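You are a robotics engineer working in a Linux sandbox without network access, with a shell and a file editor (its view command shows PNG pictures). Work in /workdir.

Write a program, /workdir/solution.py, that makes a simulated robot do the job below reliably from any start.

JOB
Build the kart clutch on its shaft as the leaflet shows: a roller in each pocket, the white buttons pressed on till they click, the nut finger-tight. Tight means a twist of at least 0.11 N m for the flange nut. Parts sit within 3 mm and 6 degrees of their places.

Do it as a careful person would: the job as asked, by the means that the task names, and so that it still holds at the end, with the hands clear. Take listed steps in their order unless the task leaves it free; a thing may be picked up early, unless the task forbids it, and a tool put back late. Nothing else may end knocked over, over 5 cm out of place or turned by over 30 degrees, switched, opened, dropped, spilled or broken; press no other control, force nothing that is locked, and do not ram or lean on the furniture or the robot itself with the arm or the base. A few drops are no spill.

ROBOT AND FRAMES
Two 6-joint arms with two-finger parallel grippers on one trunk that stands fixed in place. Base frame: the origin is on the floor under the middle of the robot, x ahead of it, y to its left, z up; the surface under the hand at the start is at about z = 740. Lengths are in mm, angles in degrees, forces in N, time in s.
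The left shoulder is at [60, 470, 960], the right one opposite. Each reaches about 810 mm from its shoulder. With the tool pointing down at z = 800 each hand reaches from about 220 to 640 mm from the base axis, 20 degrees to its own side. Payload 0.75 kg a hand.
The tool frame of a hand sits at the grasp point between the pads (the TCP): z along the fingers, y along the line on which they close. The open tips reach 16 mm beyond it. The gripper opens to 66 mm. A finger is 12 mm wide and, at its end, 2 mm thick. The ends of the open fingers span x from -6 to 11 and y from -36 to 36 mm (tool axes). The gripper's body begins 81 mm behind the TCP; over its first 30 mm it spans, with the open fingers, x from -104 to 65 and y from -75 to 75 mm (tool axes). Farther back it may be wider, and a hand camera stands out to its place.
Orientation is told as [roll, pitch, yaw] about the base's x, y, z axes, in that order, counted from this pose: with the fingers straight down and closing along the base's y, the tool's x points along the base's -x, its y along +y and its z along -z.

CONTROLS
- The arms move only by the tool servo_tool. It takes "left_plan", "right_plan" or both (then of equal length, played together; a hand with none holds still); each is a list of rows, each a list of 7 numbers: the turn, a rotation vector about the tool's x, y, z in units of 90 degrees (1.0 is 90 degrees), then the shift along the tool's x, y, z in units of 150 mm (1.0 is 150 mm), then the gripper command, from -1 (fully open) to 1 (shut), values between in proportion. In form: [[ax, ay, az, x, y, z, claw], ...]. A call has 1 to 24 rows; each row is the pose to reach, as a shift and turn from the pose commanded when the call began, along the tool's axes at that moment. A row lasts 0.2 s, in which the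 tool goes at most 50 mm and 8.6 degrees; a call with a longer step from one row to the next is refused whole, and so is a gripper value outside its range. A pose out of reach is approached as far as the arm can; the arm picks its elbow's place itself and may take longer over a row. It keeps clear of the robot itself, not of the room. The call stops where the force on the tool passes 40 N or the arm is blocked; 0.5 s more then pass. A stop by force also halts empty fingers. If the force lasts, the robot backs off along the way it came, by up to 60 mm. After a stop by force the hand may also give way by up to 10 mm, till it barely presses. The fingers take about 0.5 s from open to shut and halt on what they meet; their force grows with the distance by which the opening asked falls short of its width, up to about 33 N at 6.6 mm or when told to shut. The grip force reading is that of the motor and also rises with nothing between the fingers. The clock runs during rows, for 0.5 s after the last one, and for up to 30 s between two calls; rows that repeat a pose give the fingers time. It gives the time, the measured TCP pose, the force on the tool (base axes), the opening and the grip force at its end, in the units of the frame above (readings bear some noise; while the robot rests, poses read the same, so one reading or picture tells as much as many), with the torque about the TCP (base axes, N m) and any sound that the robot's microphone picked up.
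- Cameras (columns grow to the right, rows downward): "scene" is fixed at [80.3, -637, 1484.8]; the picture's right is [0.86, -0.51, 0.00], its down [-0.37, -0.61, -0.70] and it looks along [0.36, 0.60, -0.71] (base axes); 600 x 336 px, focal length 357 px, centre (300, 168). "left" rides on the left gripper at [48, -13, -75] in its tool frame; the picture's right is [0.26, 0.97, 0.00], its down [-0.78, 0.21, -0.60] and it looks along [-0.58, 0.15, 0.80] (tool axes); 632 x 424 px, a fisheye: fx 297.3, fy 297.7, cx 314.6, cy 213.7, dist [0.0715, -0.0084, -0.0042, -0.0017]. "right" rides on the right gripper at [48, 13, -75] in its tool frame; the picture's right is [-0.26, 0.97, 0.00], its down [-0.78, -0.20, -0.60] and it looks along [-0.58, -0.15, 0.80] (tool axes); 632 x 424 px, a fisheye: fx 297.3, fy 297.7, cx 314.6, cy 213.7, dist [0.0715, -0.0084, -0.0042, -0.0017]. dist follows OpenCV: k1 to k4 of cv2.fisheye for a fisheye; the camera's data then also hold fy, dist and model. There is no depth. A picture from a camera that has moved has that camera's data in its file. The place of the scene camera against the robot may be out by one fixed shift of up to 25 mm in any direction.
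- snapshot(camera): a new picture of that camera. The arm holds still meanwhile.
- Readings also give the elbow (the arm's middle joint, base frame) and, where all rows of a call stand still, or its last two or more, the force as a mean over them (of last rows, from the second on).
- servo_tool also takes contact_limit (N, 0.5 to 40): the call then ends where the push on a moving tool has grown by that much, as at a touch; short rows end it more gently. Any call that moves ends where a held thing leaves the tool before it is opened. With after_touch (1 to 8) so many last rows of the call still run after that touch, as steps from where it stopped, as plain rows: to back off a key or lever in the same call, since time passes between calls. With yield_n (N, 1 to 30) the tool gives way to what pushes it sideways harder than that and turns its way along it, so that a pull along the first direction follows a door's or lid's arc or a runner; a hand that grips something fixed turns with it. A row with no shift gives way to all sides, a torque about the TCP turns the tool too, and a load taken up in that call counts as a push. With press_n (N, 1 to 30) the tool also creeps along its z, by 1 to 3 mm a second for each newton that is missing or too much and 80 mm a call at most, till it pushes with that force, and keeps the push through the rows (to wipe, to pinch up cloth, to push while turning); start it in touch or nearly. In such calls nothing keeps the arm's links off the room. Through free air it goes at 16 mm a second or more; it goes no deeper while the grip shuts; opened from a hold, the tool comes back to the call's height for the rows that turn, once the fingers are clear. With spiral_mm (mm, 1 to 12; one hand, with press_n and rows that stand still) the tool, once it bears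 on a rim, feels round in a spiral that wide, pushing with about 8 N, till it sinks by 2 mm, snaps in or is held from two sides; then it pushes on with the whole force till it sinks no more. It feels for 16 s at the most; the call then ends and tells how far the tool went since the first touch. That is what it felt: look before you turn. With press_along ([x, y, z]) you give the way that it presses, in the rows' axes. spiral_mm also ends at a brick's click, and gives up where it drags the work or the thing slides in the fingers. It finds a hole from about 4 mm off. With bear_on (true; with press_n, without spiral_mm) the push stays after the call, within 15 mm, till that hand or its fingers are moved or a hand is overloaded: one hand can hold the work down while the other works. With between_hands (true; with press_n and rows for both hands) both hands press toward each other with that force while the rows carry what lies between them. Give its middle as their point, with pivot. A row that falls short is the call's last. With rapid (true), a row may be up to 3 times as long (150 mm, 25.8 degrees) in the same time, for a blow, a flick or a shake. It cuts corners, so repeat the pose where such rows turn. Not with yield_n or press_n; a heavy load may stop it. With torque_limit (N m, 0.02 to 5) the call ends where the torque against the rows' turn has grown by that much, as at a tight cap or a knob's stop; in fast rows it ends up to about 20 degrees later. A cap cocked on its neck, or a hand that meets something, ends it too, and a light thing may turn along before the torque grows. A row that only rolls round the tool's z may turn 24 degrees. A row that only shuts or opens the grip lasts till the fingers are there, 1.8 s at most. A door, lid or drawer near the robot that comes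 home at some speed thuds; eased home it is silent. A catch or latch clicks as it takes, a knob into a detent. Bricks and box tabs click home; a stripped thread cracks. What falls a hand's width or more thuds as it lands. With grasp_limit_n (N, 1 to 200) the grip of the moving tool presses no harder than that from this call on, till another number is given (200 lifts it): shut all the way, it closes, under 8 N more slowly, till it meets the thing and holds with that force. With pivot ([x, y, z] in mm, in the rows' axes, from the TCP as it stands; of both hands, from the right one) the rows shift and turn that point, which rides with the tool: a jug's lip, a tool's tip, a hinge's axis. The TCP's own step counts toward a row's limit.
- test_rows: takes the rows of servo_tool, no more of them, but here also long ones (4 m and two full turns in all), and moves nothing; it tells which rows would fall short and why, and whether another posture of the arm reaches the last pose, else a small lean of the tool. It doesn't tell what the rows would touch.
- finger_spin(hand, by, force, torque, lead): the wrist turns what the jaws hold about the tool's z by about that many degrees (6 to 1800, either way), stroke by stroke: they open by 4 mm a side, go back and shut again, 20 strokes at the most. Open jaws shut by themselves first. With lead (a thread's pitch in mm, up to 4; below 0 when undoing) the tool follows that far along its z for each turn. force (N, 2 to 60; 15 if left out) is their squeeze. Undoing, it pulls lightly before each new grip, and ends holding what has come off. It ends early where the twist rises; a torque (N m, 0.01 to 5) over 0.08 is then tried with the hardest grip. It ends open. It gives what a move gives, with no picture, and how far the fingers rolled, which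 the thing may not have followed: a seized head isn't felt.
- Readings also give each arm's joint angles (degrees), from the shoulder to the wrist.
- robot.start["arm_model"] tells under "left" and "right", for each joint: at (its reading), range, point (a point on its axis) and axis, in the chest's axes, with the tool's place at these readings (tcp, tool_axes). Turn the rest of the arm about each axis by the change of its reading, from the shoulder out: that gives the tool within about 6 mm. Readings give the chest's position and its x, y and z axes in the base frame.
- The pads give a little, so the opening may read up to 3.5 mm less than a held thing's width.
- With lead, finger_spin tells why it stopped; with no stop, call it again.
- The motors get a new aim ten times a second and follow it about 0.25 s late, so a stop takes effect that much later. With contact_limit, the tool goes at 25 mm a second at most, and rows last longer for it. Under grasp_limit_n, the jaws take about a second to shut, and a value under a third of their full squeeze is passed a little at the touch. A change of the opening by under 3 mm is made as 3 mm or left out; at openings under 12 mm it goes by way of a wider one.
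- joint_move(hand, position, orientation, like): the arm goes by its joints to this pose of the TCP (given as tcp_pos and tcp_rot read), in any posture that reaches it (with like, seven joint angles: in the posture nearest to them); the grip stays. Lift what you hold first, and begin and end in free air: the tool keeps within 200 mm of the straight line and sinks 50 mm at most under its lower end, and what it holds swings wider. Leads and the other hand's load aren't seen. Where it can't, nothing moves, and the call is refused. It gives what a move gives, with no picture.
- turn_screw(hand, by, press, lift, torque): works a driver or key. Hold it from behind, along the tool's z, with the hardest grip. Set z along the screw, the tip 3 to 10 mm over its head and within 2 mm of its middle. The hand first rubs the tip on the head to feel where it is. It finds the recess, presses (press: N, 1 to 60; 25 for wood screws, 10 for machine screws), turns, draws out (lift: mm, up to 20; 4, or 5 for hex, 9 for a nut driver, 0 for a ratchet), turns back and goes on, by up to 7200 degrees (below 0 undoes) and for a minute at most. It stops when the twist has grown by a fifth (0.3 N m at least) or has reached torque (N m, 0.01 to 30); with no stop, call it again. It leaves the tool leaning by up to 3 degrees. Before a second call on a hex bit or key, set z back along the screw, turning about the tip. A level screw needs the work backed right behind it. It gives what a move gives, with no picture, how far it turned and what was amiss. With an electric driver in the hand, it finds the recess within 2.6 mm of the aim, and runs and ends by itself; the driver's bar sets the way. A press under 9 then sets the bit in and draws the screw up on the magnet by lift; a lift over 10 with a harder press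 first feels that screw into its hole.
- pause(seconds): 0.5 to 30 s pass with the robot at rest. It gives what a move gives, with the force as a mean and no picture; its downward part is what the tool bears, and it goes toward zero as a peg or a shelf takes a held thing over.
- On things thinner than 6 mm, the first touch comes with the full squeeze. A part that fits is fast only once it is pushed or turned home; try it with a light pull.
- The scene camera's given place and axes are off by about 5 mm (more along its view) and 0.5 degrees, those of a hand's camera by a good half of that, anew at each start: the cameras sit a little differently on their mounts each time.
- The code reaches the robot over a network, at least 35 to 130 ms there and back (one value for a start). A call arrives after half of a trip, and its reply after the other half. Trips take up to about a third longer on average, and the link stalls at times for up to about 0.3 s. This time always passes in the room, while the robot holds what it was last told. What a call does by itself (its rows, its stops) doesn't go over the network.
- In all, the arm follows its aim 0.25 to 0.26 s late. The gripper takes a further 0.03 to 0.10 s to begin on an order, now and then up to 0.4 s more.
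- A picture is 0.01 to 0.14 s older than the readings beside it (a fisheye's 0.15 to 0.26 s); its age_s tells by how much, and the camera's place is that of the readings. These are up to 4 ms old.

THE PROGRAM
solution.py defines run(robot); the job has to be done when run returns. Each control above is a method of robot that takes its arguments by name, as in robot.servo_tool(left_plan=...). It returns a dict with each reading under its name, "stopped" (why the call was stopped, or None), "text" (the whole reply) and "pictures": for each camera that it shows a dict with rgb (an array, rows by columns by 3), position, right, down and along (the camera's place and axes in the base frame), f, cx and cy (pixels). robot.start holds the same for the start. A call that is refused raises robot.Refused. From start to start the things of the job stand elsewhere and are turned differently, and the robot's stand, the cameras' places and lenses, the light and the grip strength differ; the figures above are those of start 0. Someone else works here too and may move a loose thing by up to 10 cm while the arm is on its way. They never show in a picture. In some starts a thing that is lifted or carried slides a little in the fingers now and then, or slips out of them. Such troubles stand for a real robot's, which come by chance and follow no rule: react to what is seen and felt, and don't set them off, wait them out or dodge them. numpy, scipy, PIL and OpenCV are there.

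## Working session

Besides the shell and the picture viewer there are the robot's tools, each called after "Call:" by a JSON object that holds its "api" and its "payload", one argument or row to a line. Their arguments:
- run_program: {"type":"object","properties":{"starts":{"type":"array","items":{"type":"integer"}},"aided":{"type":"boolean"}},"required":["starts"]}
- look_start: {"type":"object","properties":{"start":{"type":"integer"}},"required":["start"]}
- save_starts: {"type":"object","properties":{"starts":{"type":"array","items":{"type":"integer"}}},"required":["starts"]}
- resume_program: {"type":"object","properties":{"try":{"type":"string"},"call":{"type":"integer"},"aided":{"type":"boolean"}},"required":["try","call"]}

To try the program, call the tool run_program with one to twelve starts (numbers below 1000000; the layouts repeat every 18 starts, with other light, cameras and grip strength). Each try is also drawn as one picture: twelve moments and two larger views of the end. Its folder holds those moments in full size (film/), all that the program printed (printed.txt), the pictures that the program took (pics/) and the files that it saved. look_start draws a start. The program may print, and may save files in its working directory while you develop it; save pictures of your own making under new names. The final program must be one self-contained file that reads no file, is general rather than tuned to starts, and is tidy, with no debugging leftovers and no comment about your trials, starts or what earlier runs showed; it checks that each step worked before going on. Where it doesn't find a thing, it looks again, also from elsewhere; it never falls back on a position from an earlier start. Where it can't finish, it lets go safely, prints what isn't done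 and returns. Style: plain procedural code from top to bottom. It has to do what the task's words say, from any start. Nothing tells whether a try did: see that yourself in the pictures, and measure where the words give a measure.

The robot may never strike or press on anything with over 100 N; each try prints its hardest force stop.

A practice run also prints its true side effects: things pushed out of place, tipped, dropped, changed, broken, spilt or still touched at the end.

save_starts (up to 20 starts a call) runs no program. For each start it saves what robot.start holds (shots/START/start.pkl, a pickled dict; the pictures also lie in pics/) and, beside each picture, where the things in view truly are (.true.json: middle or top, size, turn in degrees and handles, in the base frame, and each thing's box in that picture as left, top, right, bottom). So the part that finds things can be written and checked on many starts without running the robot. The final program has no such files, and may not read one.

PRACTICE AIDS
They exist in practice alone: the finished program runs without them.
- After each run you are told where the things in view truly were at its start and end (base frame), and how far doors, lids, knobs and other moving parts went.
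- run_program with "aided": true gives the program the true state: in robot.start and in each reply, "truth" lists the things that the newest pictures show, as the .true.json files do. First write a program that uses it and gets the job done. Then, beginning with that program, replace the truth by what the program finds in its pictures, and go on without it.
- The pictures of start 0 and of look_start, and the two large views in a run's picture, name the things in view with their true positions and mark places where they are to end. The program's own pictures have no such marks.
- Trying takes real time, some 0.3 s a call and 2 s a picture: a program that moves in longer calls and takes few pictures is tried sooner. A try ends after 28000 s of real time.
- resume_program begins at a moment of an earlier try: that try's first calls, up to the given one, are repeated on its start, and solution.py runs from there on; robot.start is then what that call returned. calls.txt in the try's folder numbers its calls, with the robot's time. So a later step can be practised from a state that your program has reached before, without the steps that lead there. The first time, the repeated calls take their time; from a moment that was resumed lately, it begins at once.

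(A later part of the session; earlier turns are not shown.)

```bash
cd /workdir && cat src/70_handling.py
```

```text
# ---------------------------------------------------------------- getting about

MASS = {'spacer': 0.04, 'fixed sheave': 0.35, 'idler': 0.04, 'sliding sheave': 0.3, 'ramp plate': 0.2}


def held_pose(hand):
    """Position and axes of the part in a hand."""
    (tip, tool), grip = pose(hand), HELD[hand]['grip']
    turn = tool @ grip['turn'].T
    return tip - turn @ grip['place'], turn


def in_tool(hand, points=np.zeros(3)):
    """Points of the held part in the tool frame."""
    grip = HELD[hand]['grip']
    return (points - grip['place']) @ grip['turn']


def room_at(hand, q, heights):
    """How high the hand and what it holds are over a height map."""
    points = [HAND_BODY, both_fingers(ARM[hand]['width'])]
    points += [in_tool(hand, hull_of(HELD[hand]['kind']))] if HELD[hand] else []
    tip, tool = true_tool(hand, q)
    return room_under(heights, tip + np.vstack(points) @ tool.T)


def raised(hand, q, by):
    """Joint readings with the finger tips straight higher; the tool tilts where the arm is too short."""
    tip, tool = true_tool(hand, q)
    upper = joints_for(hand, tip + by * UP, tool)
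    if not strain(upper) < strain(q) + 0.15 or not np.isfinite(strain(upper)):
        upper = nudged(hand, q, FINGER_TIP, by * UP, joints=(0, 1, 2))
    return np.clip(upper, JOINT_LOW, JOINT_HIGH)


def withdraw(robot, hand):
    """Go straight up until the hand and what it holds are over everything near."""
    heights, path = cv2.dilate(height_maps(HELD[hand])[1], disc(8)), [ARM[hand]['q']]
    while room_at(hand, path[-1], heights) < 8 and len(path) < 16:
        path.append(raised(hand, path[-1], 8))
    follow(robot, hand, path[1:], 0.25, False)


def travel(robot, hand, goal):
    """Go to these joint readings over whatever stands between, and over loose parts wherever they may be."""
    if np.abs(ARM[OTHER[hand]]['q'] - PARK[OTHER[hand]]).max() > 8 and goal is not PARK[hand]:
        travel(robot, OTHER[hand], PARK[OTHER[hand]])
    if ARM[hand]['astray']:
        reset_aim(robot, hand)
    tallest = max([KINDS[kind][2] for kind in KINDS if not fitted(kind)], default=0)
    heights = np.maximum(height_maps(HELD[hand])[1], TABLE + tallest - 6)
    out, back = [ARM[hand]['q']], [goal]
    for _ in range(30):
        rooms = [room_at(hand, q, heights) for q in np.linspace(out[-1], back[-1], 24)]
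        if min(rooms) > 14:
            break
        lower = min(out, back, key=lambda path: true_tool(hand, path[-1])[0][2])
        lower = out if rooms[0] <= 14 else back if rooms[-1] <= 14 else lower
        lower.append(raised(hand, lower[-1], 16))
    follow(robot, hand, out[1:] + back[::-1])


def look_at(robot, hand, target, distance, slant):
    """A picture of a point from this far, about `slant` degrees off the vertical."""
    turns = np.array([tool_turn(facing, lean) for facing in range(0, 360, 15) for lean in range(-20, 55, 10)])
    place = mount(hand)[0]
    ray = unit(FINGER_TIP + [14, 0, 0] - place)
    positions = target - turns @ (place + distance * ray)
    costs = pose_costs(hand, positions, turns, np.full(len(turns), 66), 0, height_maps())
    costs += ((np.degrees(np.arccos(-turns[:, 2] @ ray)) - slant) / 12) ** 2
    costs += np.abs(rough_joints(hand, positions, turns) - ARM[hand]['q']).max(1) / 150
    if not np.isfinite(costs.min()):
        raise RuntimeError('the %s hand has no place to look from' % hand)
    ARM[hand]['claw'] = -1.0
    travel(robot, hand, joints_for(hand, positions[costs.argmin()], turns[costs.argmin()]))
    return look(robot, hand)


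def nearer_hand(point):
    return min(HANDS, key=lambda hand: gap(point, SHOULDER[hand]))


def off_by(hand, point, goal):
    tip, tool = pose(hand)
    return goal - tip - tool @ point


def bring(robot, hand, point, goal, level, upright=1.5):
    """Nudge a point of the tool through free air until it is within these distances of a goal."""
    for k in range(7):
        error = off_by(hand, point, goal)
        if np.hypot(error[0], error[1]) < level + 0.1 * k and abs(error[2]) < upright:
            break
        if k and bearing(hand) > 10:
            raise RuntimeError('the %s hand bears on something' % hand)
        tip, tool = pose(hand)
        if np.linalg.norm(error) > 4:
            q = joints_for(hand, tip + error, tool)
        else:
            q = nudged(hand, ARM[hand]['q'], point, error, joints=(3, 4, 5))
            if abs(true_tool(hand, q)[0][2] - tip[2] - error[2]) > 0.7 * upright:
                q = nudged(hand, ARM[hand]['q'], point, error)
        follow(robot, hand, [q])
    dbg('bring', k, off_by(hand, point, goal))


def slide(robot, hand, point, goal, turn=None):
    """Move a point of the tool slowly along a straight line, the tool keeping near a turn."""
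    tool, error = pose(hand)[1], off_by(hand, point, goal)
    turn = tool if turn is None else turn
    if np.linalg.norm(error) < 14 and np.linalg.norm(rotvec(turn @ tool.T)) < 2:
        path = [nudged(hand, ARM[hand]['q'], point, error)]
    else:
        path = [joints_for(hand, goal - share * error - turn @ point, turn) for share in (0.75, 0.5, 0.25, 0)]
    return follow(robot, hand, path, 0.1, False)


def arc(hand, point, centre, turn, angle):
    """Joint readings that turn the tool about the vertical from a turn on, a point of it staying at a centre."""
    turns = [rot_z(part) @ turn for part in np.linspace(0, angle, int(abs(angle) / 10) + 2)[1:]]
    return np.array([joints_for(hand, centre - turn @ point, turn) for turn in turns])


# ---------------------------------------------------------------- taking and leaving parts

def viewpoint(hand, position, turn, maps):
    """Joint readings a little back from a tool pose, and an opening, with which the camera sees what it would grip."""
    places = np.array([position - back * turn[:, 2] + up * UP for back, up in ((32, 14), (20, 24), (0, 32), (0, 25))])
    for width in (50, 30):
        costs = pose_costs(hand, places, np.array([turn] * 4), np.full(4, width + 6), 0, maps) + [0, 0.5, 1, 3]
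        if np.isfinite(costs.min()):
            return joints_for(hand, places[costs.argmin()], turn), width
    return joints_for(hand, places[-1], turn), 30


def tell_ends(view, button, position, turn):
    """Fit a lying button both ways round, and tell its open end from its cap."""
    ends = sorted([turn, turn @ rot_x(180)], key=lambda turn: (view['eye'] - position) @ turn[:, 2])
    fits = [fit_pose([view], 'button', position, turn, 3 * LEVEL, [15 * UP], tinted=True) for turn in ends]
    fits = [fit_pose([view], 'button', position, turn, 0.6 * LEVEL) for position, turn, _ in fits]
    depth = hole_depth(view, *fits[0][:2])
    dbg('  hole', depth, fits[0][2], fits[1][2])
    trust, button['trust'] = button.get('trust', 0.01), 0.04
    if depth is None or 0.1 < depth < 0.5:
        return max(fits, key=lambda fit: fit[2] + trust * fit[1][:, 2] @ button['turn'][:, 2])
    return fits[int(depth < 0.3)]


def sight(view, thing):
    """Measure a part in a close picture; tells whether it lies as it was thought to."""
    kind, place, stray = thing['kind'], thing['position'], thing.pop('stray', False)
    yaws = {'button': (0, 90, 180, 270), 'roller': (0, 90), 'sliding sheave': (0, 60), 'ramp plate': (0, 60)}
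    poses = [(place, rot_z(yaw) @ thing['turn']) for yaw in ([0] if tumbled(thing) else yaws.get(kind, [0]))]
    others = [(position, turn) for position, turn in postures(kind, middle_of(thing), True)
              if stray and (abs(tilt_of(turn) - tilt_of(thing['turn'])) > 45 or abs(position[2] - place[2]) > 4)]
    fits = [fit_pose([view], kind, position, turn, (16 if is_lying(turn) else 8) * LEVEL,
                     twists_for(kind, turn, 48 if is_lying(turn) else 32), tinted=kind in ROLLING)
            for position, turn in poses + others]
    position, turn, support = fits[np.argmax([fit[2] * (1.1 if k < len(poses) else 1) for k, fit in enumerate(fits)])]
    if support < 0.35 and gap(place, WORK['axis']) < 6:
        position, _, support = fit_pose([view], kind, place, turn, [*4 * LEVEL, 3 * UP], 22 * LEVEL, 0.02)
    dbg('  fits', np.round([100 * fit[2] for fit in fits]))
    if support < (0.15 if kind in ROLLING else 0.3) or likeness(view, kind, position, turn) < 0.05:
        dbg('sight failed', kind, position - place, support, likeness(view, kind, position, turn))
        thing.update(lost=not thing['fitted'])
        WORK['mistaken'] += [] if 'grip' in thing else [place]
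        raise RuntimeError('the %s is not where it was' % kind)
    if kind == 'button' and is_lying(turn):
        position, turn, support = tell_ends(view, thing, position, turn)
    shifted, turned = np.linalg.norm(position - place), np.linalg.norm(rotvec(turn @ thing['turn'].T))
    dbg('sight', kind, position - place, turned, tilt_of(turn), support, likeness(view, kind, position, turn))
    thing.update(position=position, turn=turn)
    return shifted < 6 and turned < 12


def note_grip(view, position, turn):
    """Keep how the part lies in the hand that took this picture."""
    thing = HELD[view['hand']]
    thing['grip'] = dict(thing['grip'], place=(view['tip'] - position) @ turn, turn=turn.T @ view['tool'])


def reach(robot, hand, thing, grip):
    """Bring the open fingers down on a part; tells whether it lay so that this grip could be taken."""
    q, width = viewpoint(hand, *tool_for(grip, thing['position'], thing['turn']), height_maps(thing))
    ARM[hand]['claw'] = 1 - width / 33
    travel(robot, hand, q)
    if not sight(look(robot, hand), thing):
        return False
    position, turn = tool_for(grip, thing['position'], thing['turn'])
    tips = position + turn @ FINGER_TIP
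    above = max(top_of(thing) + 6 - tips[2], 10) * UP
    ARM[hand]['claw'] = 1 - (grip['width'] + SLACK + 1) / 33
    follow(robot, hand, [joints_for(hand, position + above, turn)], 0.3)
    bring(robot, hand, FINGER_TIP, tips + above, 1.2, 4)
    for _ in range(3):
        if abs(off_by(hand, FINGER_TIP, tips)[2]) > 0.9:
            slide(robot, hand, FINGER_TIP, tips)
    dbg('down', off_by(hand, FINGER_TIP, tips), ARM[hand]['force'])
    if off_by(hand, FINGER_TIP, tips)[2] < -4.5:
        raise RuntimeError('the fingers met something over the %s' % thing['kind'])
    return True


def drag(robot, hand, thing, position):
    """Draw the part under the finger tips along the bench."""
    tip, tool = pose(hand)
    tips = tip + tool @ FINGER_TIP - 6 * UP
    slide(robot, hand, FINGER_TIP, tips)
    dbg('press', off_by(hand, FINGER_TIP, tips), ARM[hand]['force'], ARM[hand]['width'])
    for step in np.linspace(0, position - thing['position'], 4)[1:]:
        follow(robot, hand, [joints_for(hand, tips + step - tool @ FINGER_TIP, tool)], 0.08, False)
        dbg('drag', off_by(hand, FINGER_TIP, tips + step), ARM[hand]['force'], ARM[hand]['width'])
    thing['position'] = position
    withdraw(robot, hand)


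def take(robot, hand, thing, grip):
    """Shut the fingers on a part, and measure how it lies in them."""
    width = set_grip(robot, hand, 0)
    dbg('gripped', width)
    if not -5 < width - grip['width'] < 2.5 and (not grip['risk'] or width < 8):
        set_grip(robot, hand, max(width, grip['width']) + SLACK)
        thing['stray'] = gap(thing['position'], WORK['axis']) > 25
        raise RuntimeError('the grip on the %s missed' % thing['kind'])
    view = look(robot, hand)
    across = unit(at_height(view['tool'][:, 1], 0))
    middle = thing['position'] + across * ((view['tip'] + view['tool'] @ FINGER_TIP - thing['position']) @ across)
    position, turn, support = fit_pose([view], thing['kind'], middle, thing['turn'],
                                       [0.7 * across, 4 * np.cross(UP, across)],
                                       twists_for(thing['kind'], thing['turn'], 10), 0.04, thing['kind'] in ROLLING)
    dbg('in hand', (position - middle) @ np.array([np.cross(across, UP), across, UP]).T, support)
    HELD[hand], LOAD[hand], thing['grip'] = thing, MASS.get(thing['kind'], 0.0), grip
    note_grip(view, position, turn)


def check_grip(view):
    """Measure again how the part lies in the hand; tells whether it has stayed as it was."""
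    hand = view['hand']
    (position, turn), (x, y, z), kind = held_pose(hand), view['tool'].T, HELD[hand]['kind']
    doubt = [2 * x, y, 3.5 * z] if kind in ROLLING else [0.7 * x, 0.7 * y]
    fits = [fit_pose([view], kind, position, turn, shifts, twists, 0.03, kind == 'roller')
            for shifts, twists in ((doubt, []), ([7 * x, y, 7 * z], []), ([7 * x, y, 7 * z], [16 * y]))]
    best = np.argmax([fit[2] for fit in fits] / np.array([1, 1.25, 1.6 if kind in ROLLING else 1.35]))
    dbg('regrip', best, (fits[0][0] - position) @ view['tool'], (fits[best][0] - position) @ view['tool'], rotvec(fits[2][1] @ turn.T) @ y, np.round([100 * fit[2] for fit in fits]))
    found = fits[best][2] > (0.15 if kind == 'roller' else 0.3)
    if found:
        note_grip(view, *fits[best][:2])
    if not found or best and kind in ('nut', 'button'):
        raise RuntimeError('the %s has shifted too far in the fingers' % kind)
    return best == 0


def without_held(view):
    position, turn = held_pose(view['hand'])
    return masked(view, position + hull_of(HELD[view['hand']]['kind']) @ turn.T)


def hover(robot, hand, position, turn):
    """Carry the held part to a pose in the air; gives a picture in which its place in the hand is known."""
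    travel(robot, hand, joints_for(hand, *tool_for(HELD[hand]['grip'], position, turn)))
    for _ in range(3):
        view = look(robot, hand)
        if check_grip(view):
            break
        q = joints_for(hand, *tool_for(HELD[hand]['grip'], position, turn))
        if not np.isfinite(strain(q)):
            raise RuntimeError('the %s has turned too far in the fingers' % HELD[hand]['kind'])
        follow(robot, hand, [q], 0.2)
    return view


def feel_round(robot, hand, point, radius):
    """Circle with a light push, so that a part finds its way past the edge it rests on."""
    q = ARM[hand]['q']
    path = [nudged(hand, q, point, radius * heading(angle) - 3 * UP, radius * heading(2 * angle)[1])
            for angle in range(0, 450, 45)]
    follow(robot, hand, path + [nudged(hand, q, point, -3 * UP)], 0.08, False)


def work_down(robot, hand, point, goal, edges, leeway):
    """Lower a point of the held part past edges at these heights over a goal; gives the height that is left."""
    turn, radii, stalls, lifts = pose(hand)[1], [3, 4, 5, 6], 0, 0
    for _ in range(60):
        left = -off_by(hand, point, goal)[2]
        if left < 1:
            break
        step = np.clip(min([left - edge for edge in edges if edge < left + 3] + [left]) + 2, 5.5, 13)
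        slide(robot, hand, point, goal + max(left - step, -2) * UP, turn)
        error = off_by(hand, point, goal)
        dbg('sink', left, step, error, ARM[hand]['force'])
        stalls = stalls + 1 if left + error[2] < 1.5 else 0
        if stalls <= (0 if bearing(hand) > 3.5 else 2) and bearing(hand) < 14:
            continue
        if -error[2] < leeway or not radii:
            break
        stalls = 0
        if lifts < 3 and gap(error, (0, 0)) > 1.6 and any(abs(error[2] + edge) < 2.5 for edge in edges):
            lifts += 1
            slide(robot, hand, point, goal + (6 - error[2]) * UP, turn)
            bring(robot, hand, point, goal + (4 - error[2]) * UP, 0.8, 2)
            continue
        feel_round(robot, hand, point, radii.pop(0))
        dbg('felt', off_by(hand, point, goal), ARM[hand]['force'])
        if off_by(hand, point, goal)[2] - error[2] > 1.8:
            goal = goal - 0.7 * at_height(off_by(hand, point, goal), 0)
    return -off_by(hand, point, goal)[2]


def let_go(robot, hand):
    thing = HELD[hand]
    rest(robot, hand)
    thing['position'], thing['turn'] = held_pose(hand)
    LOAD[hand], HELD[hand] = 0.0, None
    set_grip(robot, hand, ARM[hand]['width'] + SLACK + 2)
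    withdraw(robot, hand)


def put_down(robot, hand, position, turn):
    """Set the held part on the bench."""
    thing = HELD[hand]
    kind, stray = thing['kind'], tumbled(thing)
    travel(robot, hand, joints_for(hand, *tool_for(thing['grip'], position + 18 * UP, turn)))
    work_down(robot, hand, in_tool(hand), position - 0.5 * UP, [], 25)
    dbg('put down', off_by(hand, in_tool(hand), position))
    let_go(robot, hand)
    tilt = min(TILTS.get(kind, [0]), key=lambda tilt: abs(tilt - tilt_of(thing['turn'])))
    yaw = azimuth(thing['turn'][:, 2] if tilt % 180 else thing['turn'][:, 0])
    position, turn = rest_pose(kind, at_height(middle_of(thing), TABLE), rot_z(yaw) @ rot_y(tilt))
    thing.update(position=position, turn=turn, stray=stray)


def free_hands(robot):
    """After a setback: lift both hands clear, and put down what they hold."""
    for hand in HANDS:
        rest(robot, hand)
        if HELD[hand] and (HELD[hand]['fitted'] or HELD[hand].get('started')):
            let_go(robot, hand)
        withdraw(robot, hand)
        if HELD[hand]:
            thing, maps = HELD[hand], height_maps(HELD[hand])
            stops = bench_stops(thing, (thing if tumbled(thing) else resting(thing))['turn'], maps)
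            costs = grip_costs([thing['grip']], stops, 25, maps)[HANDS.index(hand), :, 0]
            put_down(robot, hand, *stops[costs.argmin()])


def without_clutch(views):
    built = WORK['axis'] + np.vstack([circle(52, z)[:, 0] for z in (40, 110)])
    return [masked(view, built) for view in views] if fitted('fixed sheave') else views


def seek(robot, kind):
    """Look for parts that went missing: round where they were, then over the whole bench."""
    places = [thing['position'] for thing in THINGS if thing['lost']]
    THINGS[:] = [thing for thing in THINGS if not thing['lost']]
    for place in places:
        targets = [at_height(place, TABLE) + 50 * heading(angle) for angle in (0, 120, 240)]
        views = [look_at(robot, nearer_hand(place), target, 300, 15) for target in targets]
        find_parts(without_clutch(views), place, stray=True)
    for swing in (7, -6, 0):
        if loose(kind):
            break
        for hand in HANDS:
            travel(robot, hand, PARK[hand])
        views = without_clutch(survey(robot, swing))
        WORK['mistaken'] = WORK['mistaken'] if swing else []
        THINGS[:] = [thing for thing in THINGS if thing['fitted']]
        find_parts(views, stray=True)
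    if not loose(kind):
        raise LookupError('no %s is to be seen' % kind)
```

```bash
cd /workdir && cat src/80_rings.py src/85_pockets.py src/90_run.py; cat dev/spy.py dev/full.py
```

```text
# ---------------------------------------------------------------- parts that go on the shaft

# The heights over the bench at which a part's foot meets an edge on its way down, and its seat.
STAGES = {'spacer': (126, 112, 30), 'fixed sheave': (126, 112, 40), 'idler': (126, 112, 98, 52),
          'sliding sheave': (126, 112, 98, 66), 'ramp plate': (126, 112, 108, 98), 'washer': (126, 114),
          'nut': (126, 119)}
NUT_PITCH, NUT_TORQUE = 1.5, 0.22


def fit_on_shaft(views, thing, seat):
    """The pose along the shaft at which a part lies best on these pictures, and its support."""
    kind, turn = thing['kind'], rot_z(azimuth(thing['turn'][:, 0]))
    fits = [fit_pose(views, kind, seat + z * UP, turn, [*1.5 * LEVEL, 5 * UP], twists_for(kind, turn, 30), 0.03)
            for z in range(0, int(SHAFT_TOP) + 6 - STAGES[kind][-1], 8)]
    scores = [support + 0.2 * likeness(views[0], kind, position, turn) for position, turn, support in fits]
    position, turn, support = fits[np.argmax(scores + 0.03 * np.eye(len(fits))[0])]
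    if position[2] > seat[2] + 4:
        position, _, support = fit_pose(views, kind, position, turn, [*3 * LEVEL, 5 * UP], 22 * LEVEL, 0.02)
    dbg('on shaft', kind, position - seat, support, np.round(100 * np.array(scores)))
    return position, turn, support


def check_on_shaft(robot, hand, thing):
    """Look along the shaft for a part, and from lower down if in doubt; tells whether it is on its seat."""
    seat, views = WORK['axis'] + STAGES[thing['kind']][-1] * UP, []
    for slant in (38, 62):
        views.append(look_at(robot, hand, seat + 12 * UP, 170, slant))
        position, turn, support = fit_on_shaft(views, thing, seat)
        if support > 0.3 and position[2] < seat[2] + 2.5:
            break
    thing.update(position=position, turn=turn, lost=support <= 0.3)
    seated = support > 0.3 and position[2] < seat[2] + 4
    if seated:
        thing.update({'started': True} if thing['kind'] == 'nut' else {'position': seat, 'fitted': True})
    return seated


def thread_on(robot, hand, seat):
    """Lower the held ring over the shaft to its seat."""
    thing, axis = HELD[hand], WORK['axis']
    stages = np.array(STAGES[thing['kind']])
    hover(robot, hand, axis + (SHAFT_TOP + 10) * UP, seat[1])
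    bring(robot, hand, in_tool(hand), axis + (SHAFT_TOP + 6) * UP, 0.9, 2.5)
    left = work_down(robot, hand, in_tool(hand), seat[0], stages - stages[-1], 4.5)
    if left + stages[-1] > SHAFT_TOP - 4.5:
        raise RuntimeError('the %s does not go over the shaft' % thing['kind'])
    let_go(robot, hand)
    if not check_on_shaft(robot, hand, thing):
        raise RuntimeError('the %s is not down on its seat' % thing['kind'])


def start_nut(robot, hand, seat):
    """Set the held nut on the top of the thread."""
    top = WORK['axis'] + (SHAFT_TOP - 1) * UP
    hover(robot, hand, top + 10 * UP, seat[1])
    bring(robot, hand, in_tool(hand), top + 6 * UP, 0.6, 2)
    work_down(robot, hand, in_tool(hand), top - 4 * UP, [4], 9)
    feel_round(robot, hand, in_tool(hand), 2)
    dbg('nut on', held_pose(hand)[0] - top, ARM[hand]['force'])
    if gap(held_pose(hand)[0], top) > 4.5:
        raise RuntimeError('the nut does not sit on the thread')


def twist_nut(robot, hand, centre, turn, stroke):
    """Turn the held nut by one stroke; tells whether the twist stopped it again and again."""
    done, halts = 0, 0
    while halts < 3:
        step = min(stroke - done, 30) if halts else stroke - done
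        ran = follow(robot, hand, arc(hand, in_tool(hand), centre - 1 * UP, rot_z(-done) @ turn, -step), 0.9, False,
                     torque_limit=NUT_TORQUE)
        if ran and done + step > stroke - 1:
            return False
        before, done = done, -rotvec(pose(hand)[1] @ turn.T)[2]
        halts = 0 if ran else halts + 1 if done - before < 15 else 1
        dbg('halt', done, ARM[hand]['width'], robot.last[hand + '_ft_torque'])
    return True


def screw_on(robot, hand, seat):
    """Start the held nut on the thread and turn it, stroke by stroke, until it is tight."""
    nut = HELD[hand]
    if not nut.get('started'):
        start_nut(robot, hand, seat)
    foot, turn = in_tool(hand), tool_for(nut['grip'], *seat)[1]
    centre = (held_pose(hand)[0] + at_height(WORK['axis'], held_pose(hand)[0][2])) / 2
    nut.update(started=True, position=centre.copy())
    lowest = centre[2] - 6 if seat[0][2] == TABLE + STAGES['nut'][-1] else TABLE + STAGES['nut'][-1]
    stroke = 120 if np.isfinite(strain(arc(hand, foot, centre, turn, -120))).all() else 60
    for _ in range(2200 // stroke):
        tight = twist_nut(robot, hand, centre, turn, stroke)
        dbg('stroke', off_by(hand, foot, centre), ARM[hand]['force'], robot.last[hand + '_ft_torque'], ARM[hand]['width'])
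        if tight:
            break
        HELD[hand] = None
        set_grip(robot, hand, 29)
        centre[2] = max(centre[2] - stroke / 360 * NUT_PITCH, lowest)
        follow(robot, hand, arc(hand, foot, centre, rot_z(-stroke) @ turn, stroke), 1.4, False)
        bring(robot, hand, foot, centre, 1.2, 1.2)
        if set_grip(robot, hand, 0) > 21.5:
            centre[2], lowest = centre[2] + 1.2, lowest + 1.2
        HELD[hand] = nut
    let_go(robot, hand)
    seated = check_on_shaft(robot, hand, nut)
    nut.update(fitted=seated and tight, started=seated or tight)
    if not nut['fitted']:
        raise RuntimeError('the nut has not run down tight')


# ---------------------------------------------------------------- rollers and buttons

# radius and height on the sliding sheave of a part's middle, and the angles at which there is a place for it
SHEAVE_PLACES = {'roller': (POCKET_RADIUS, 21.0, POCKETS), 'button': (POST_RADIUS, 34.0, POSTS)}
ROLLER_DROP, PIN_LENGTH = 3.0, 10.0


def sheave():
    """The fitted sliding sheave, or one that stands for it until then."""
    to_come = {'position': WORK['axis'] + STAGES['sliding sheave'][-1] * UP, 'turn': np.eye(3)}
    return (fitted('sliding sheave') + [to_come])[0]


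def sheave_place(kind, angle):
    radius, z, _ = SHEAVE_PLACES[kind]
    return sheave()['position'] + sheave()['turn'] @ (radius * heading(angle) + z * UP)


def move_sheave(position, turn):
    """Note a new pose of the sheave and of what sits on it."""
    sheave().update(position=position, turn=turn)
    for thing in fitted('roller') + fitted('button'):
        thing['position'] = sheave_place(thing['kind'], thing['angle'])


def seats_for(kind):
    """The poses in which the next part of a kind may be fitted."""
    turn = sheave()['turn']
    started = [(thing['position'], thing['turn']) for thing in loose(kind) if thing.get('started')]
    if started:
        return started
    if kind in STAGES:
        yaws = range(0, 360, 120 if kind == 'ramp plate' else 15)
        return [(WORK['axis'] + STAGES[kind][-1] * UP, turn @ rot_z(yaw)) for yaw in yaws]
    angles = [angle for angle in SHEAVE_PLACES[kind][2] if all(angle != thing['angle'] for thing in fitted(kind))]
    if kind == 'roller':
        return [(sheave_place(kind, angle) + ROLLER_DROP * UP, turn @ lying(angle + side) @ rot_z(roll))
                for angle in angles for side in (90, -90) for roll in range(0, 360, 10)]
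    return [(sheave_place(kind, angle), rot_z(yaw)) for angle in angles for yaw in range(0, 360, 10)]


def sight_sheave(view, angle):
    """Measure the sheave, which may have turned by up to this angle."""
    seat = WORK['axis'] + STAGES['sliding sheave'][-1] * UP
    position, turn, support = fit_pose([view], 'sliding sheave', seat, sheave()['turn'], 3.5 * LEVEL, [angle * UP], 0.02)
    dbg('sheave', position - seat, rotvec(turn @ sheave()['turn'].T)[2], support)
    if support > 0.3:
        move_sheave(position, turn)


def in_pocket(view, angle, expected):
    """Whether a picture shows a roller lying in the pocket at this angle."""
    place, turn = sheave_place('roller', angle), sheave()['turn'] @ lying(angle + 90)
    if likeness(view, 'roller', place, turn) < (0.15 if expected else 0.4):
        return False
    position = fit_pose([view], 'roller', place, turn, 8 * LEVEL, [30 * UP], 0.04, True)[0]
    dbg('pocket', angle, (position - place) @ turn, likeness(view, 'roller', place, turn))
    return gap(position, place) < 6


def inspect_sheave(robot):
    """Look down on the sheave, and note how it stands and which pockets hold a roller."""
    expected, full = {thing['angle'] for thing in fitted('roller')}, set()
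    for aside in (0, 40, -40):
        view = look_at(robot, nearer_hand(WORK['axis']), sheave()['position'] + [0, aside, 22], 190, 8)
        sight_sheave(view, 50)
        full |= {angle for angle in POCKETS if in_pocket(view, angle, angle in expected)}
        if full >= expected:
            break
    THINGS[:] = [thing for thing in THINGS if thing['kind'] != 'roller' or not thing['fitted']]
    THINGS.extend({'kind': 'roller', 'position': sheave_place('roller', angle), 'turn': lying(0), 'angle': angle,
                   'fitted': True, 'lost': False} for angle in full)


def hover_over_sheave(robot, hand, seat, rise):
    """Bring the held part over its place on the sheave, and give that place as measured from there."""
    thing = HELD[hand]
    kind = thing['kind']
    thing['angle'] = min(SHEAVE_PLACES[kind][2], key=lambda angle: gap(sheave_place(kind, angle), seat[0]))
    sight_sheave(without_held(hover(robot, hand, seat[0] + rise * UP, seat[1])), 5)
    return sheave_place(kind, thing['angle'])


def lay_roller(robot, hand, seat):
    roller = HELD[hand]
    goal = hover_over_sheave(robot, hand, seat, 17) + ROLLER_DROP * UP
    bring(robot, hand, in_tool(hand), goal + 12 * UP, 0.9, 3)
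    if work_down(robot, hand, in_tool(hand), goal, [7], 3.5) > 4.5:
        raise RuntimeError('the roller does not go into its pocket')
    let_go(robot, hand)
    roller['fitted'] = True
    inspect_sheave(robot)
    if all(thing['angle'] != roller['angle'] for thing in fitted('roller')):
        raise RuntimeError('the roller is not in its pocket')


def press_home(robot, hand, point):
    """Push harder and harder until a click is heard; tells whether it came."""
    q, force, since = ARM[hand]['q'], 0.0, len(HEARD)
    while not any('snap' in sound or 'click' in sound for sound in HEARD[since:]):
        if ARM[hand]['force'][2] > 37 or force > 70:
            break
        force += np.clip(0.6 * (38.5 - ARM[hand]['force'][2]), 1, 4)
        if not bear_down(robot, hand, point, q, force):
            break
        dbg('press', force, off_by(hand, point, true_tool(hand, q)[0] + true_tool(hand, q)[1] @ point), ARM[hand]['force'])
    bear_down(robot, hand, point, q, 0)
    return any('snap' in sound or 'click' in sound for sound in HEARD[since:])


def on_pin(robot, hand, seat):
    """Lower the held button onto its pin; tells whether it went on."""
    goal = hover_over_sheave(robot, hand, seat, 18) + foot_of('button') * UP
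    foot = in_tool(hand, foot_of('button') * UP)
    bring(robot, hand, foot, goal + (PIN_LENGTH + 4) * UP, 0.6, 1.5)
    left = work_down(robot, hand, foot, goal - 1 * UP, [PIN_LENGTH + 1], 5)
    sight_sheave(without_held(look(robot, hand)), 15)
    dbg('on pin', left, off_by(hand, foot, sheave_place('button', HELD[hand]['angle']) + foot_of('button') * UP))
    return left < 5.5 and gap(held_pose(hand)[0], sheave_place('button', HELD[hand]['angle'])) < 5.5


def seat_button(robot, hand, seat):
    button = HELD[hand]
    if not on_pin(robot, hand, seat):
        withdraw(robot, hand)
        if not on_pin(robot, hand, seat):
            raise RuntimeError('the button does not go on its pin')
    if not press_home(robot, hand, in_tool(hand, foot_of('button') * UP)):
        raise RuntimeError('the button does not click')
    button['fitted'] = True
    let_go(robot, hand)
    inspect_sheave(robot)


def ease_of_seats(kind, angle):
    """The cost of the best free seat, were the sheave turned by this angle."""
    position, turn, part = sheave()['position'], sheave()['turn'], resting(loose(kind)[0])
    move_sheave(position, rot_z(angle) @ turn)
    cost = seat_costs(part, final_grips(part), seats_for(kind), height_maps()).min()
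    move_sheave(position, turn)
    return cost


def turn_sheave(robot, kind):
    """Turn the sheave by its hub if that brings a free seat into easy reach."""
    now = ease_of_seats(kind, 0)
    if now < 2:
        return
    hub, maps = sheave(), height_maps(sheave())
    grips, poses = final_grips(hub), [(hub['position'], hub['turn'])]
    costs = {angle: twist_costs(grips, poses, angle, maps) + taking_costs(hub, grips, maps)
             for angle in (-90, -60, -30, 30, 60, 90)}
    totals = {angle: min(ease_of_seats(kind, angle), 20) + 0.2 * costs[angle].min() for angle in costs}
    angle = min(totals, key=totals.get)
    dbg('turn sheave', now, totals)
    if totals[angle] > now - 0.5:
        return
    plan = best_plan(costs[angle], grips, poses, 'turn')
    hand = plan['hand']
    if reach(robot, hand, hub, plan['grip']):
        take(robot, hand, hub, plan['grip'])
        LOAD[hand] = 0.0
        follow(robot, hand, arc(hand, in_tool(hand), held_pose(hand)[0], pose(hand)[1], angle), 0.6, False)
        let_go(robot, hand)
        move_sheave(poses[0][0], rot_z(azimuth(hub['turn'][:, 0])))
    inspect_sheave(robot)


# ---------------------------------------------------------------- the job

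ORDER = ['spacer', 'fixed sheave', 'idler', 'sliding sheave', 'roller', 'button', 'ramp plate', 'washer', 'nut']
FITTERS = {'roller': lay_roller, 'button': seat_button, 'nut': screw_on}


def get_bearings(robot):
    """Calibrate the arms and map the bench; tells whether that worked."""
    views = []
    for swing in (0, 7, -6):
        views += survey(robot, swing)
        if calibrate(views) and find_bench(views):
            map_ground()
            find_parts(views)
            return True
    return False


def carry_out(robot, thing, plan):
    """Take a part and bring it to its goal; a tool pose at which that goes wrong is shunned from then on."""
    hand, grip = plan['hand'], plan['grip']
    dbg('==', thing['kind'], hand, plan['cost'], plan['move'], lean_of(thing['turn'] @ grip['turn']), lean_of(plan['goal'][1] @ grip['turn']))
    if not np.isfinite(plan['cost']):
        thing['lost'] = True
        raise RuntimeError('no grip on the %s is within reach' % thing['kind'])
    WORK['failed'].append((hand, *tool_for(grip, thing['position'], thing['turn'])))
    as_planned = reach(robot, hand, thing, grip)
    if as_planned and plan['move'] == 'drag':
        drag(robot, hand, thing, plan['goal'][0])
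    elif as_planned:
        take(robot, hand, thing, grip)
        WORK['failed'][-1] = (hand, *tool_for(grip, *plan['goal']))
        if plan['move'] == 'fit':
            FITTERS.get(thing['kind'], thread_on)(robot, hand, plan['goal'])
        else:
            put_down(robot, hand, *plan['goal'])
    WORK['failed'].pop()


def advance(robot, kind):
    """Make one move toward fitting the next part of a kind."""
    if not loose(kind) or any(thing['lost'] for thing in THINGS):
        seek(robot, kind)
    if kind in ('fixed sheave', 'sliding sheave'):
        for thing in THINGS:
            if thing['kind'] != kind and not thing['fitted'] and thing.get('shifts', 0) < 6 and in_shadow(thing):
                thing['shifts'] = thing.get('shifts', 0) + 1
                plan = plan_move(thing, seats_for(thing['kind']), detour=True)
                if np.isfinite(plan['cost']):
                    return carry_out(robot, thing, plan)
    if kind in SHEAVE_PLACES:
        turn_sheave(robot, kind)
    seats = seats_for(kind)
    thing = min(loose(kind), key=lambda thing: (tumbled(thing), plan_direct(thing, seats)['cost']))
    carry_out(robot, thing, plan_move(thing, seats))


def still_to_fit():
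    return [kind for kind in ORDER for _ in range(KINDS[kind][0] - len(fitted(kind)))]


def recover(robot):
    """After a setback: get the hands clear, and see how the open clutch stands."""
    free_hands(robot)
    shafted = [thing for thing in THINGS if on_shaft(thing) and not thing['fitted']]
    for thing in shafted:
        check_on_shaft(robot, nearer_hand(WORK['axis']), thing)
    if fitted('sliding sheave') and not fitted('ramp plate') and not shafted:
        inspect_sheave(robot)


def build(robot):
    """Fit the parts in their order, trying again after setbacks."""
    fewest, setbacks, moves, upset = len(still_to_fit()), 0, 0, False
    while setbacks < 9 and moves < 30:
        try:
            if upset:
                recover(robot)
            upset = False
            if not still_to_fit() or setbacks > 6:
                break
            advance(robot, still_to_fit()[0])
        except (RuntimeError, robot.Refused) as setback:
            print('setback:', setback)
            dbg('SETBACK', setback)
            setbacks, upset = setbacks + 1, True
        except LookupError as loss:
            print(loss)
            break
        moves += 1
        if len(still_to_fit()) < fewest:
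            fewest, setbacks, moves = len(still_to_fit()), 0, 0


def run(robot):
    wake_arms(robot)
    try:
        if get_bearings(robot):
            build(robot)
        for hand in HANDS:
            travel(robot, hand, PARK[hand])
    except (RuntimeError, robot.Refused) as setback:
        print('setback:', setback)
    print('not done: ' + ', '.join(still_to_fit()) if still_to_fit() else 'the clutch is built')

# ---- dev harness
import pickle, time, os, glob
cv2.setNumThreads(1)
np.set_printoptions(precision=1,suppress=True,linewidth=200)
_LOG=open('dbg.txt','w'); ROBOT=[None]
def dbg(*a):
    print(ROBOT[0].n if ROBOT[0] else '',*['%.2f'%x if isinstance(x,(float,np.floating)) else x for x in a],file=_LOG,flush=True)
def lean_of(R): return '%d/%d'%(wrap(azimuth(R[:,1])-90),np.degrees(np.arctan2(-R[2,0],-R[2,2])))
class Spy:
    def __init__(s,robot,n=0): s.r=robot; s.start=robot.start; s.n=n; s.log=[]; s.Refused=robot.Refused; ROBOT[0]=s
    def __getattr__(s,k):
        f=getattr(s.r,k)
        def g(**kw):
            r=f(**kw); s.n+=1; s.last=r
            if k!='snapshot':
                s.log.append((s.n,k,kw,{a:b for a,b in r.items() if a not in('pictures','truth')},{h:ARM[h].get('aim') for h in HANDS},dict(LOAD)))
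                extra=[l for l in r['text'].split('\n') if not l.startswith(('stops so far','left_','right_','t:','chest','left joints','right joints'))]
                if r['stopped'] or extra: dbg('  !!',k,r['stopped'],' | '.join(extra)[:330])
            return r
        return g
_look=look
def look(robot,hand):
    v=_look(robot,hand); v['call']=robot.n; H=HELD[hand]
    pickle.dump(dict(hand=hand,q=v['q'],width=v['width'],rgb=v['rgb'],truth=robot.last.get('truth'),call=robot.n,load=LOAD[hand],
        held=H and (H['kind'],)+held_pose(hand)),open('v%03d.pkl'%robot.n,'wb'))
    return v
STATE=('ARM','WORK','THINGS','HELD','LOAD')
def keep(robot):
    pickle.dump({k:globals()[k] for k in STATE},open('s%d.pkl'%robot.n,'wb')); pickle.dump(ARM,open('arm.pkl','wb'))
def recall(robot):
    """find the saved state that belongs to this resumed moment"""
    t,q=robot.start['t'],np.r_[robot.start['left_tcp_pos'],robot.start['right_tcp_pos']]
    best=None
    for f in glob.glob('/workdir/runs/%s_start*/s%d.pkl'%RESUME):
        S=pickle.load(open(f,'rb')); e=np.abs(np.r_[forward('left',S['ARM']['left']['q'])[0],forward('right',S['ARM']['right']['q'])[0]]-q).max()
        if best is None or e<best[0]: best=(e,S)
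    globals().update(best[1]); dbg('recalled',best[0]); take_readings(robot.start)

import traceback
_run=run; _advance=advance
def now(robot): return robot.log[-1][3]['t'] if robot.log else 0
def advance(robot,kind):
    keep(robot); t=time.process_time(); n=len(still_to_fit()); _advance(robot,kind)
    if len(still_to_fit())<n: dbg('## done',kind,'cpu %.0f'%(time.process_time()-t),'t',now(robot))
def run(robot):
    robot=Spy(robot)
    try: _run(robot)
    except Exception as e: dbg(traceback.format_exc()); print('CRASH',repr(e)[:200])
    finally: pickle.dump(robot.log,open('log.pkl','wb')); keep(robot)
```

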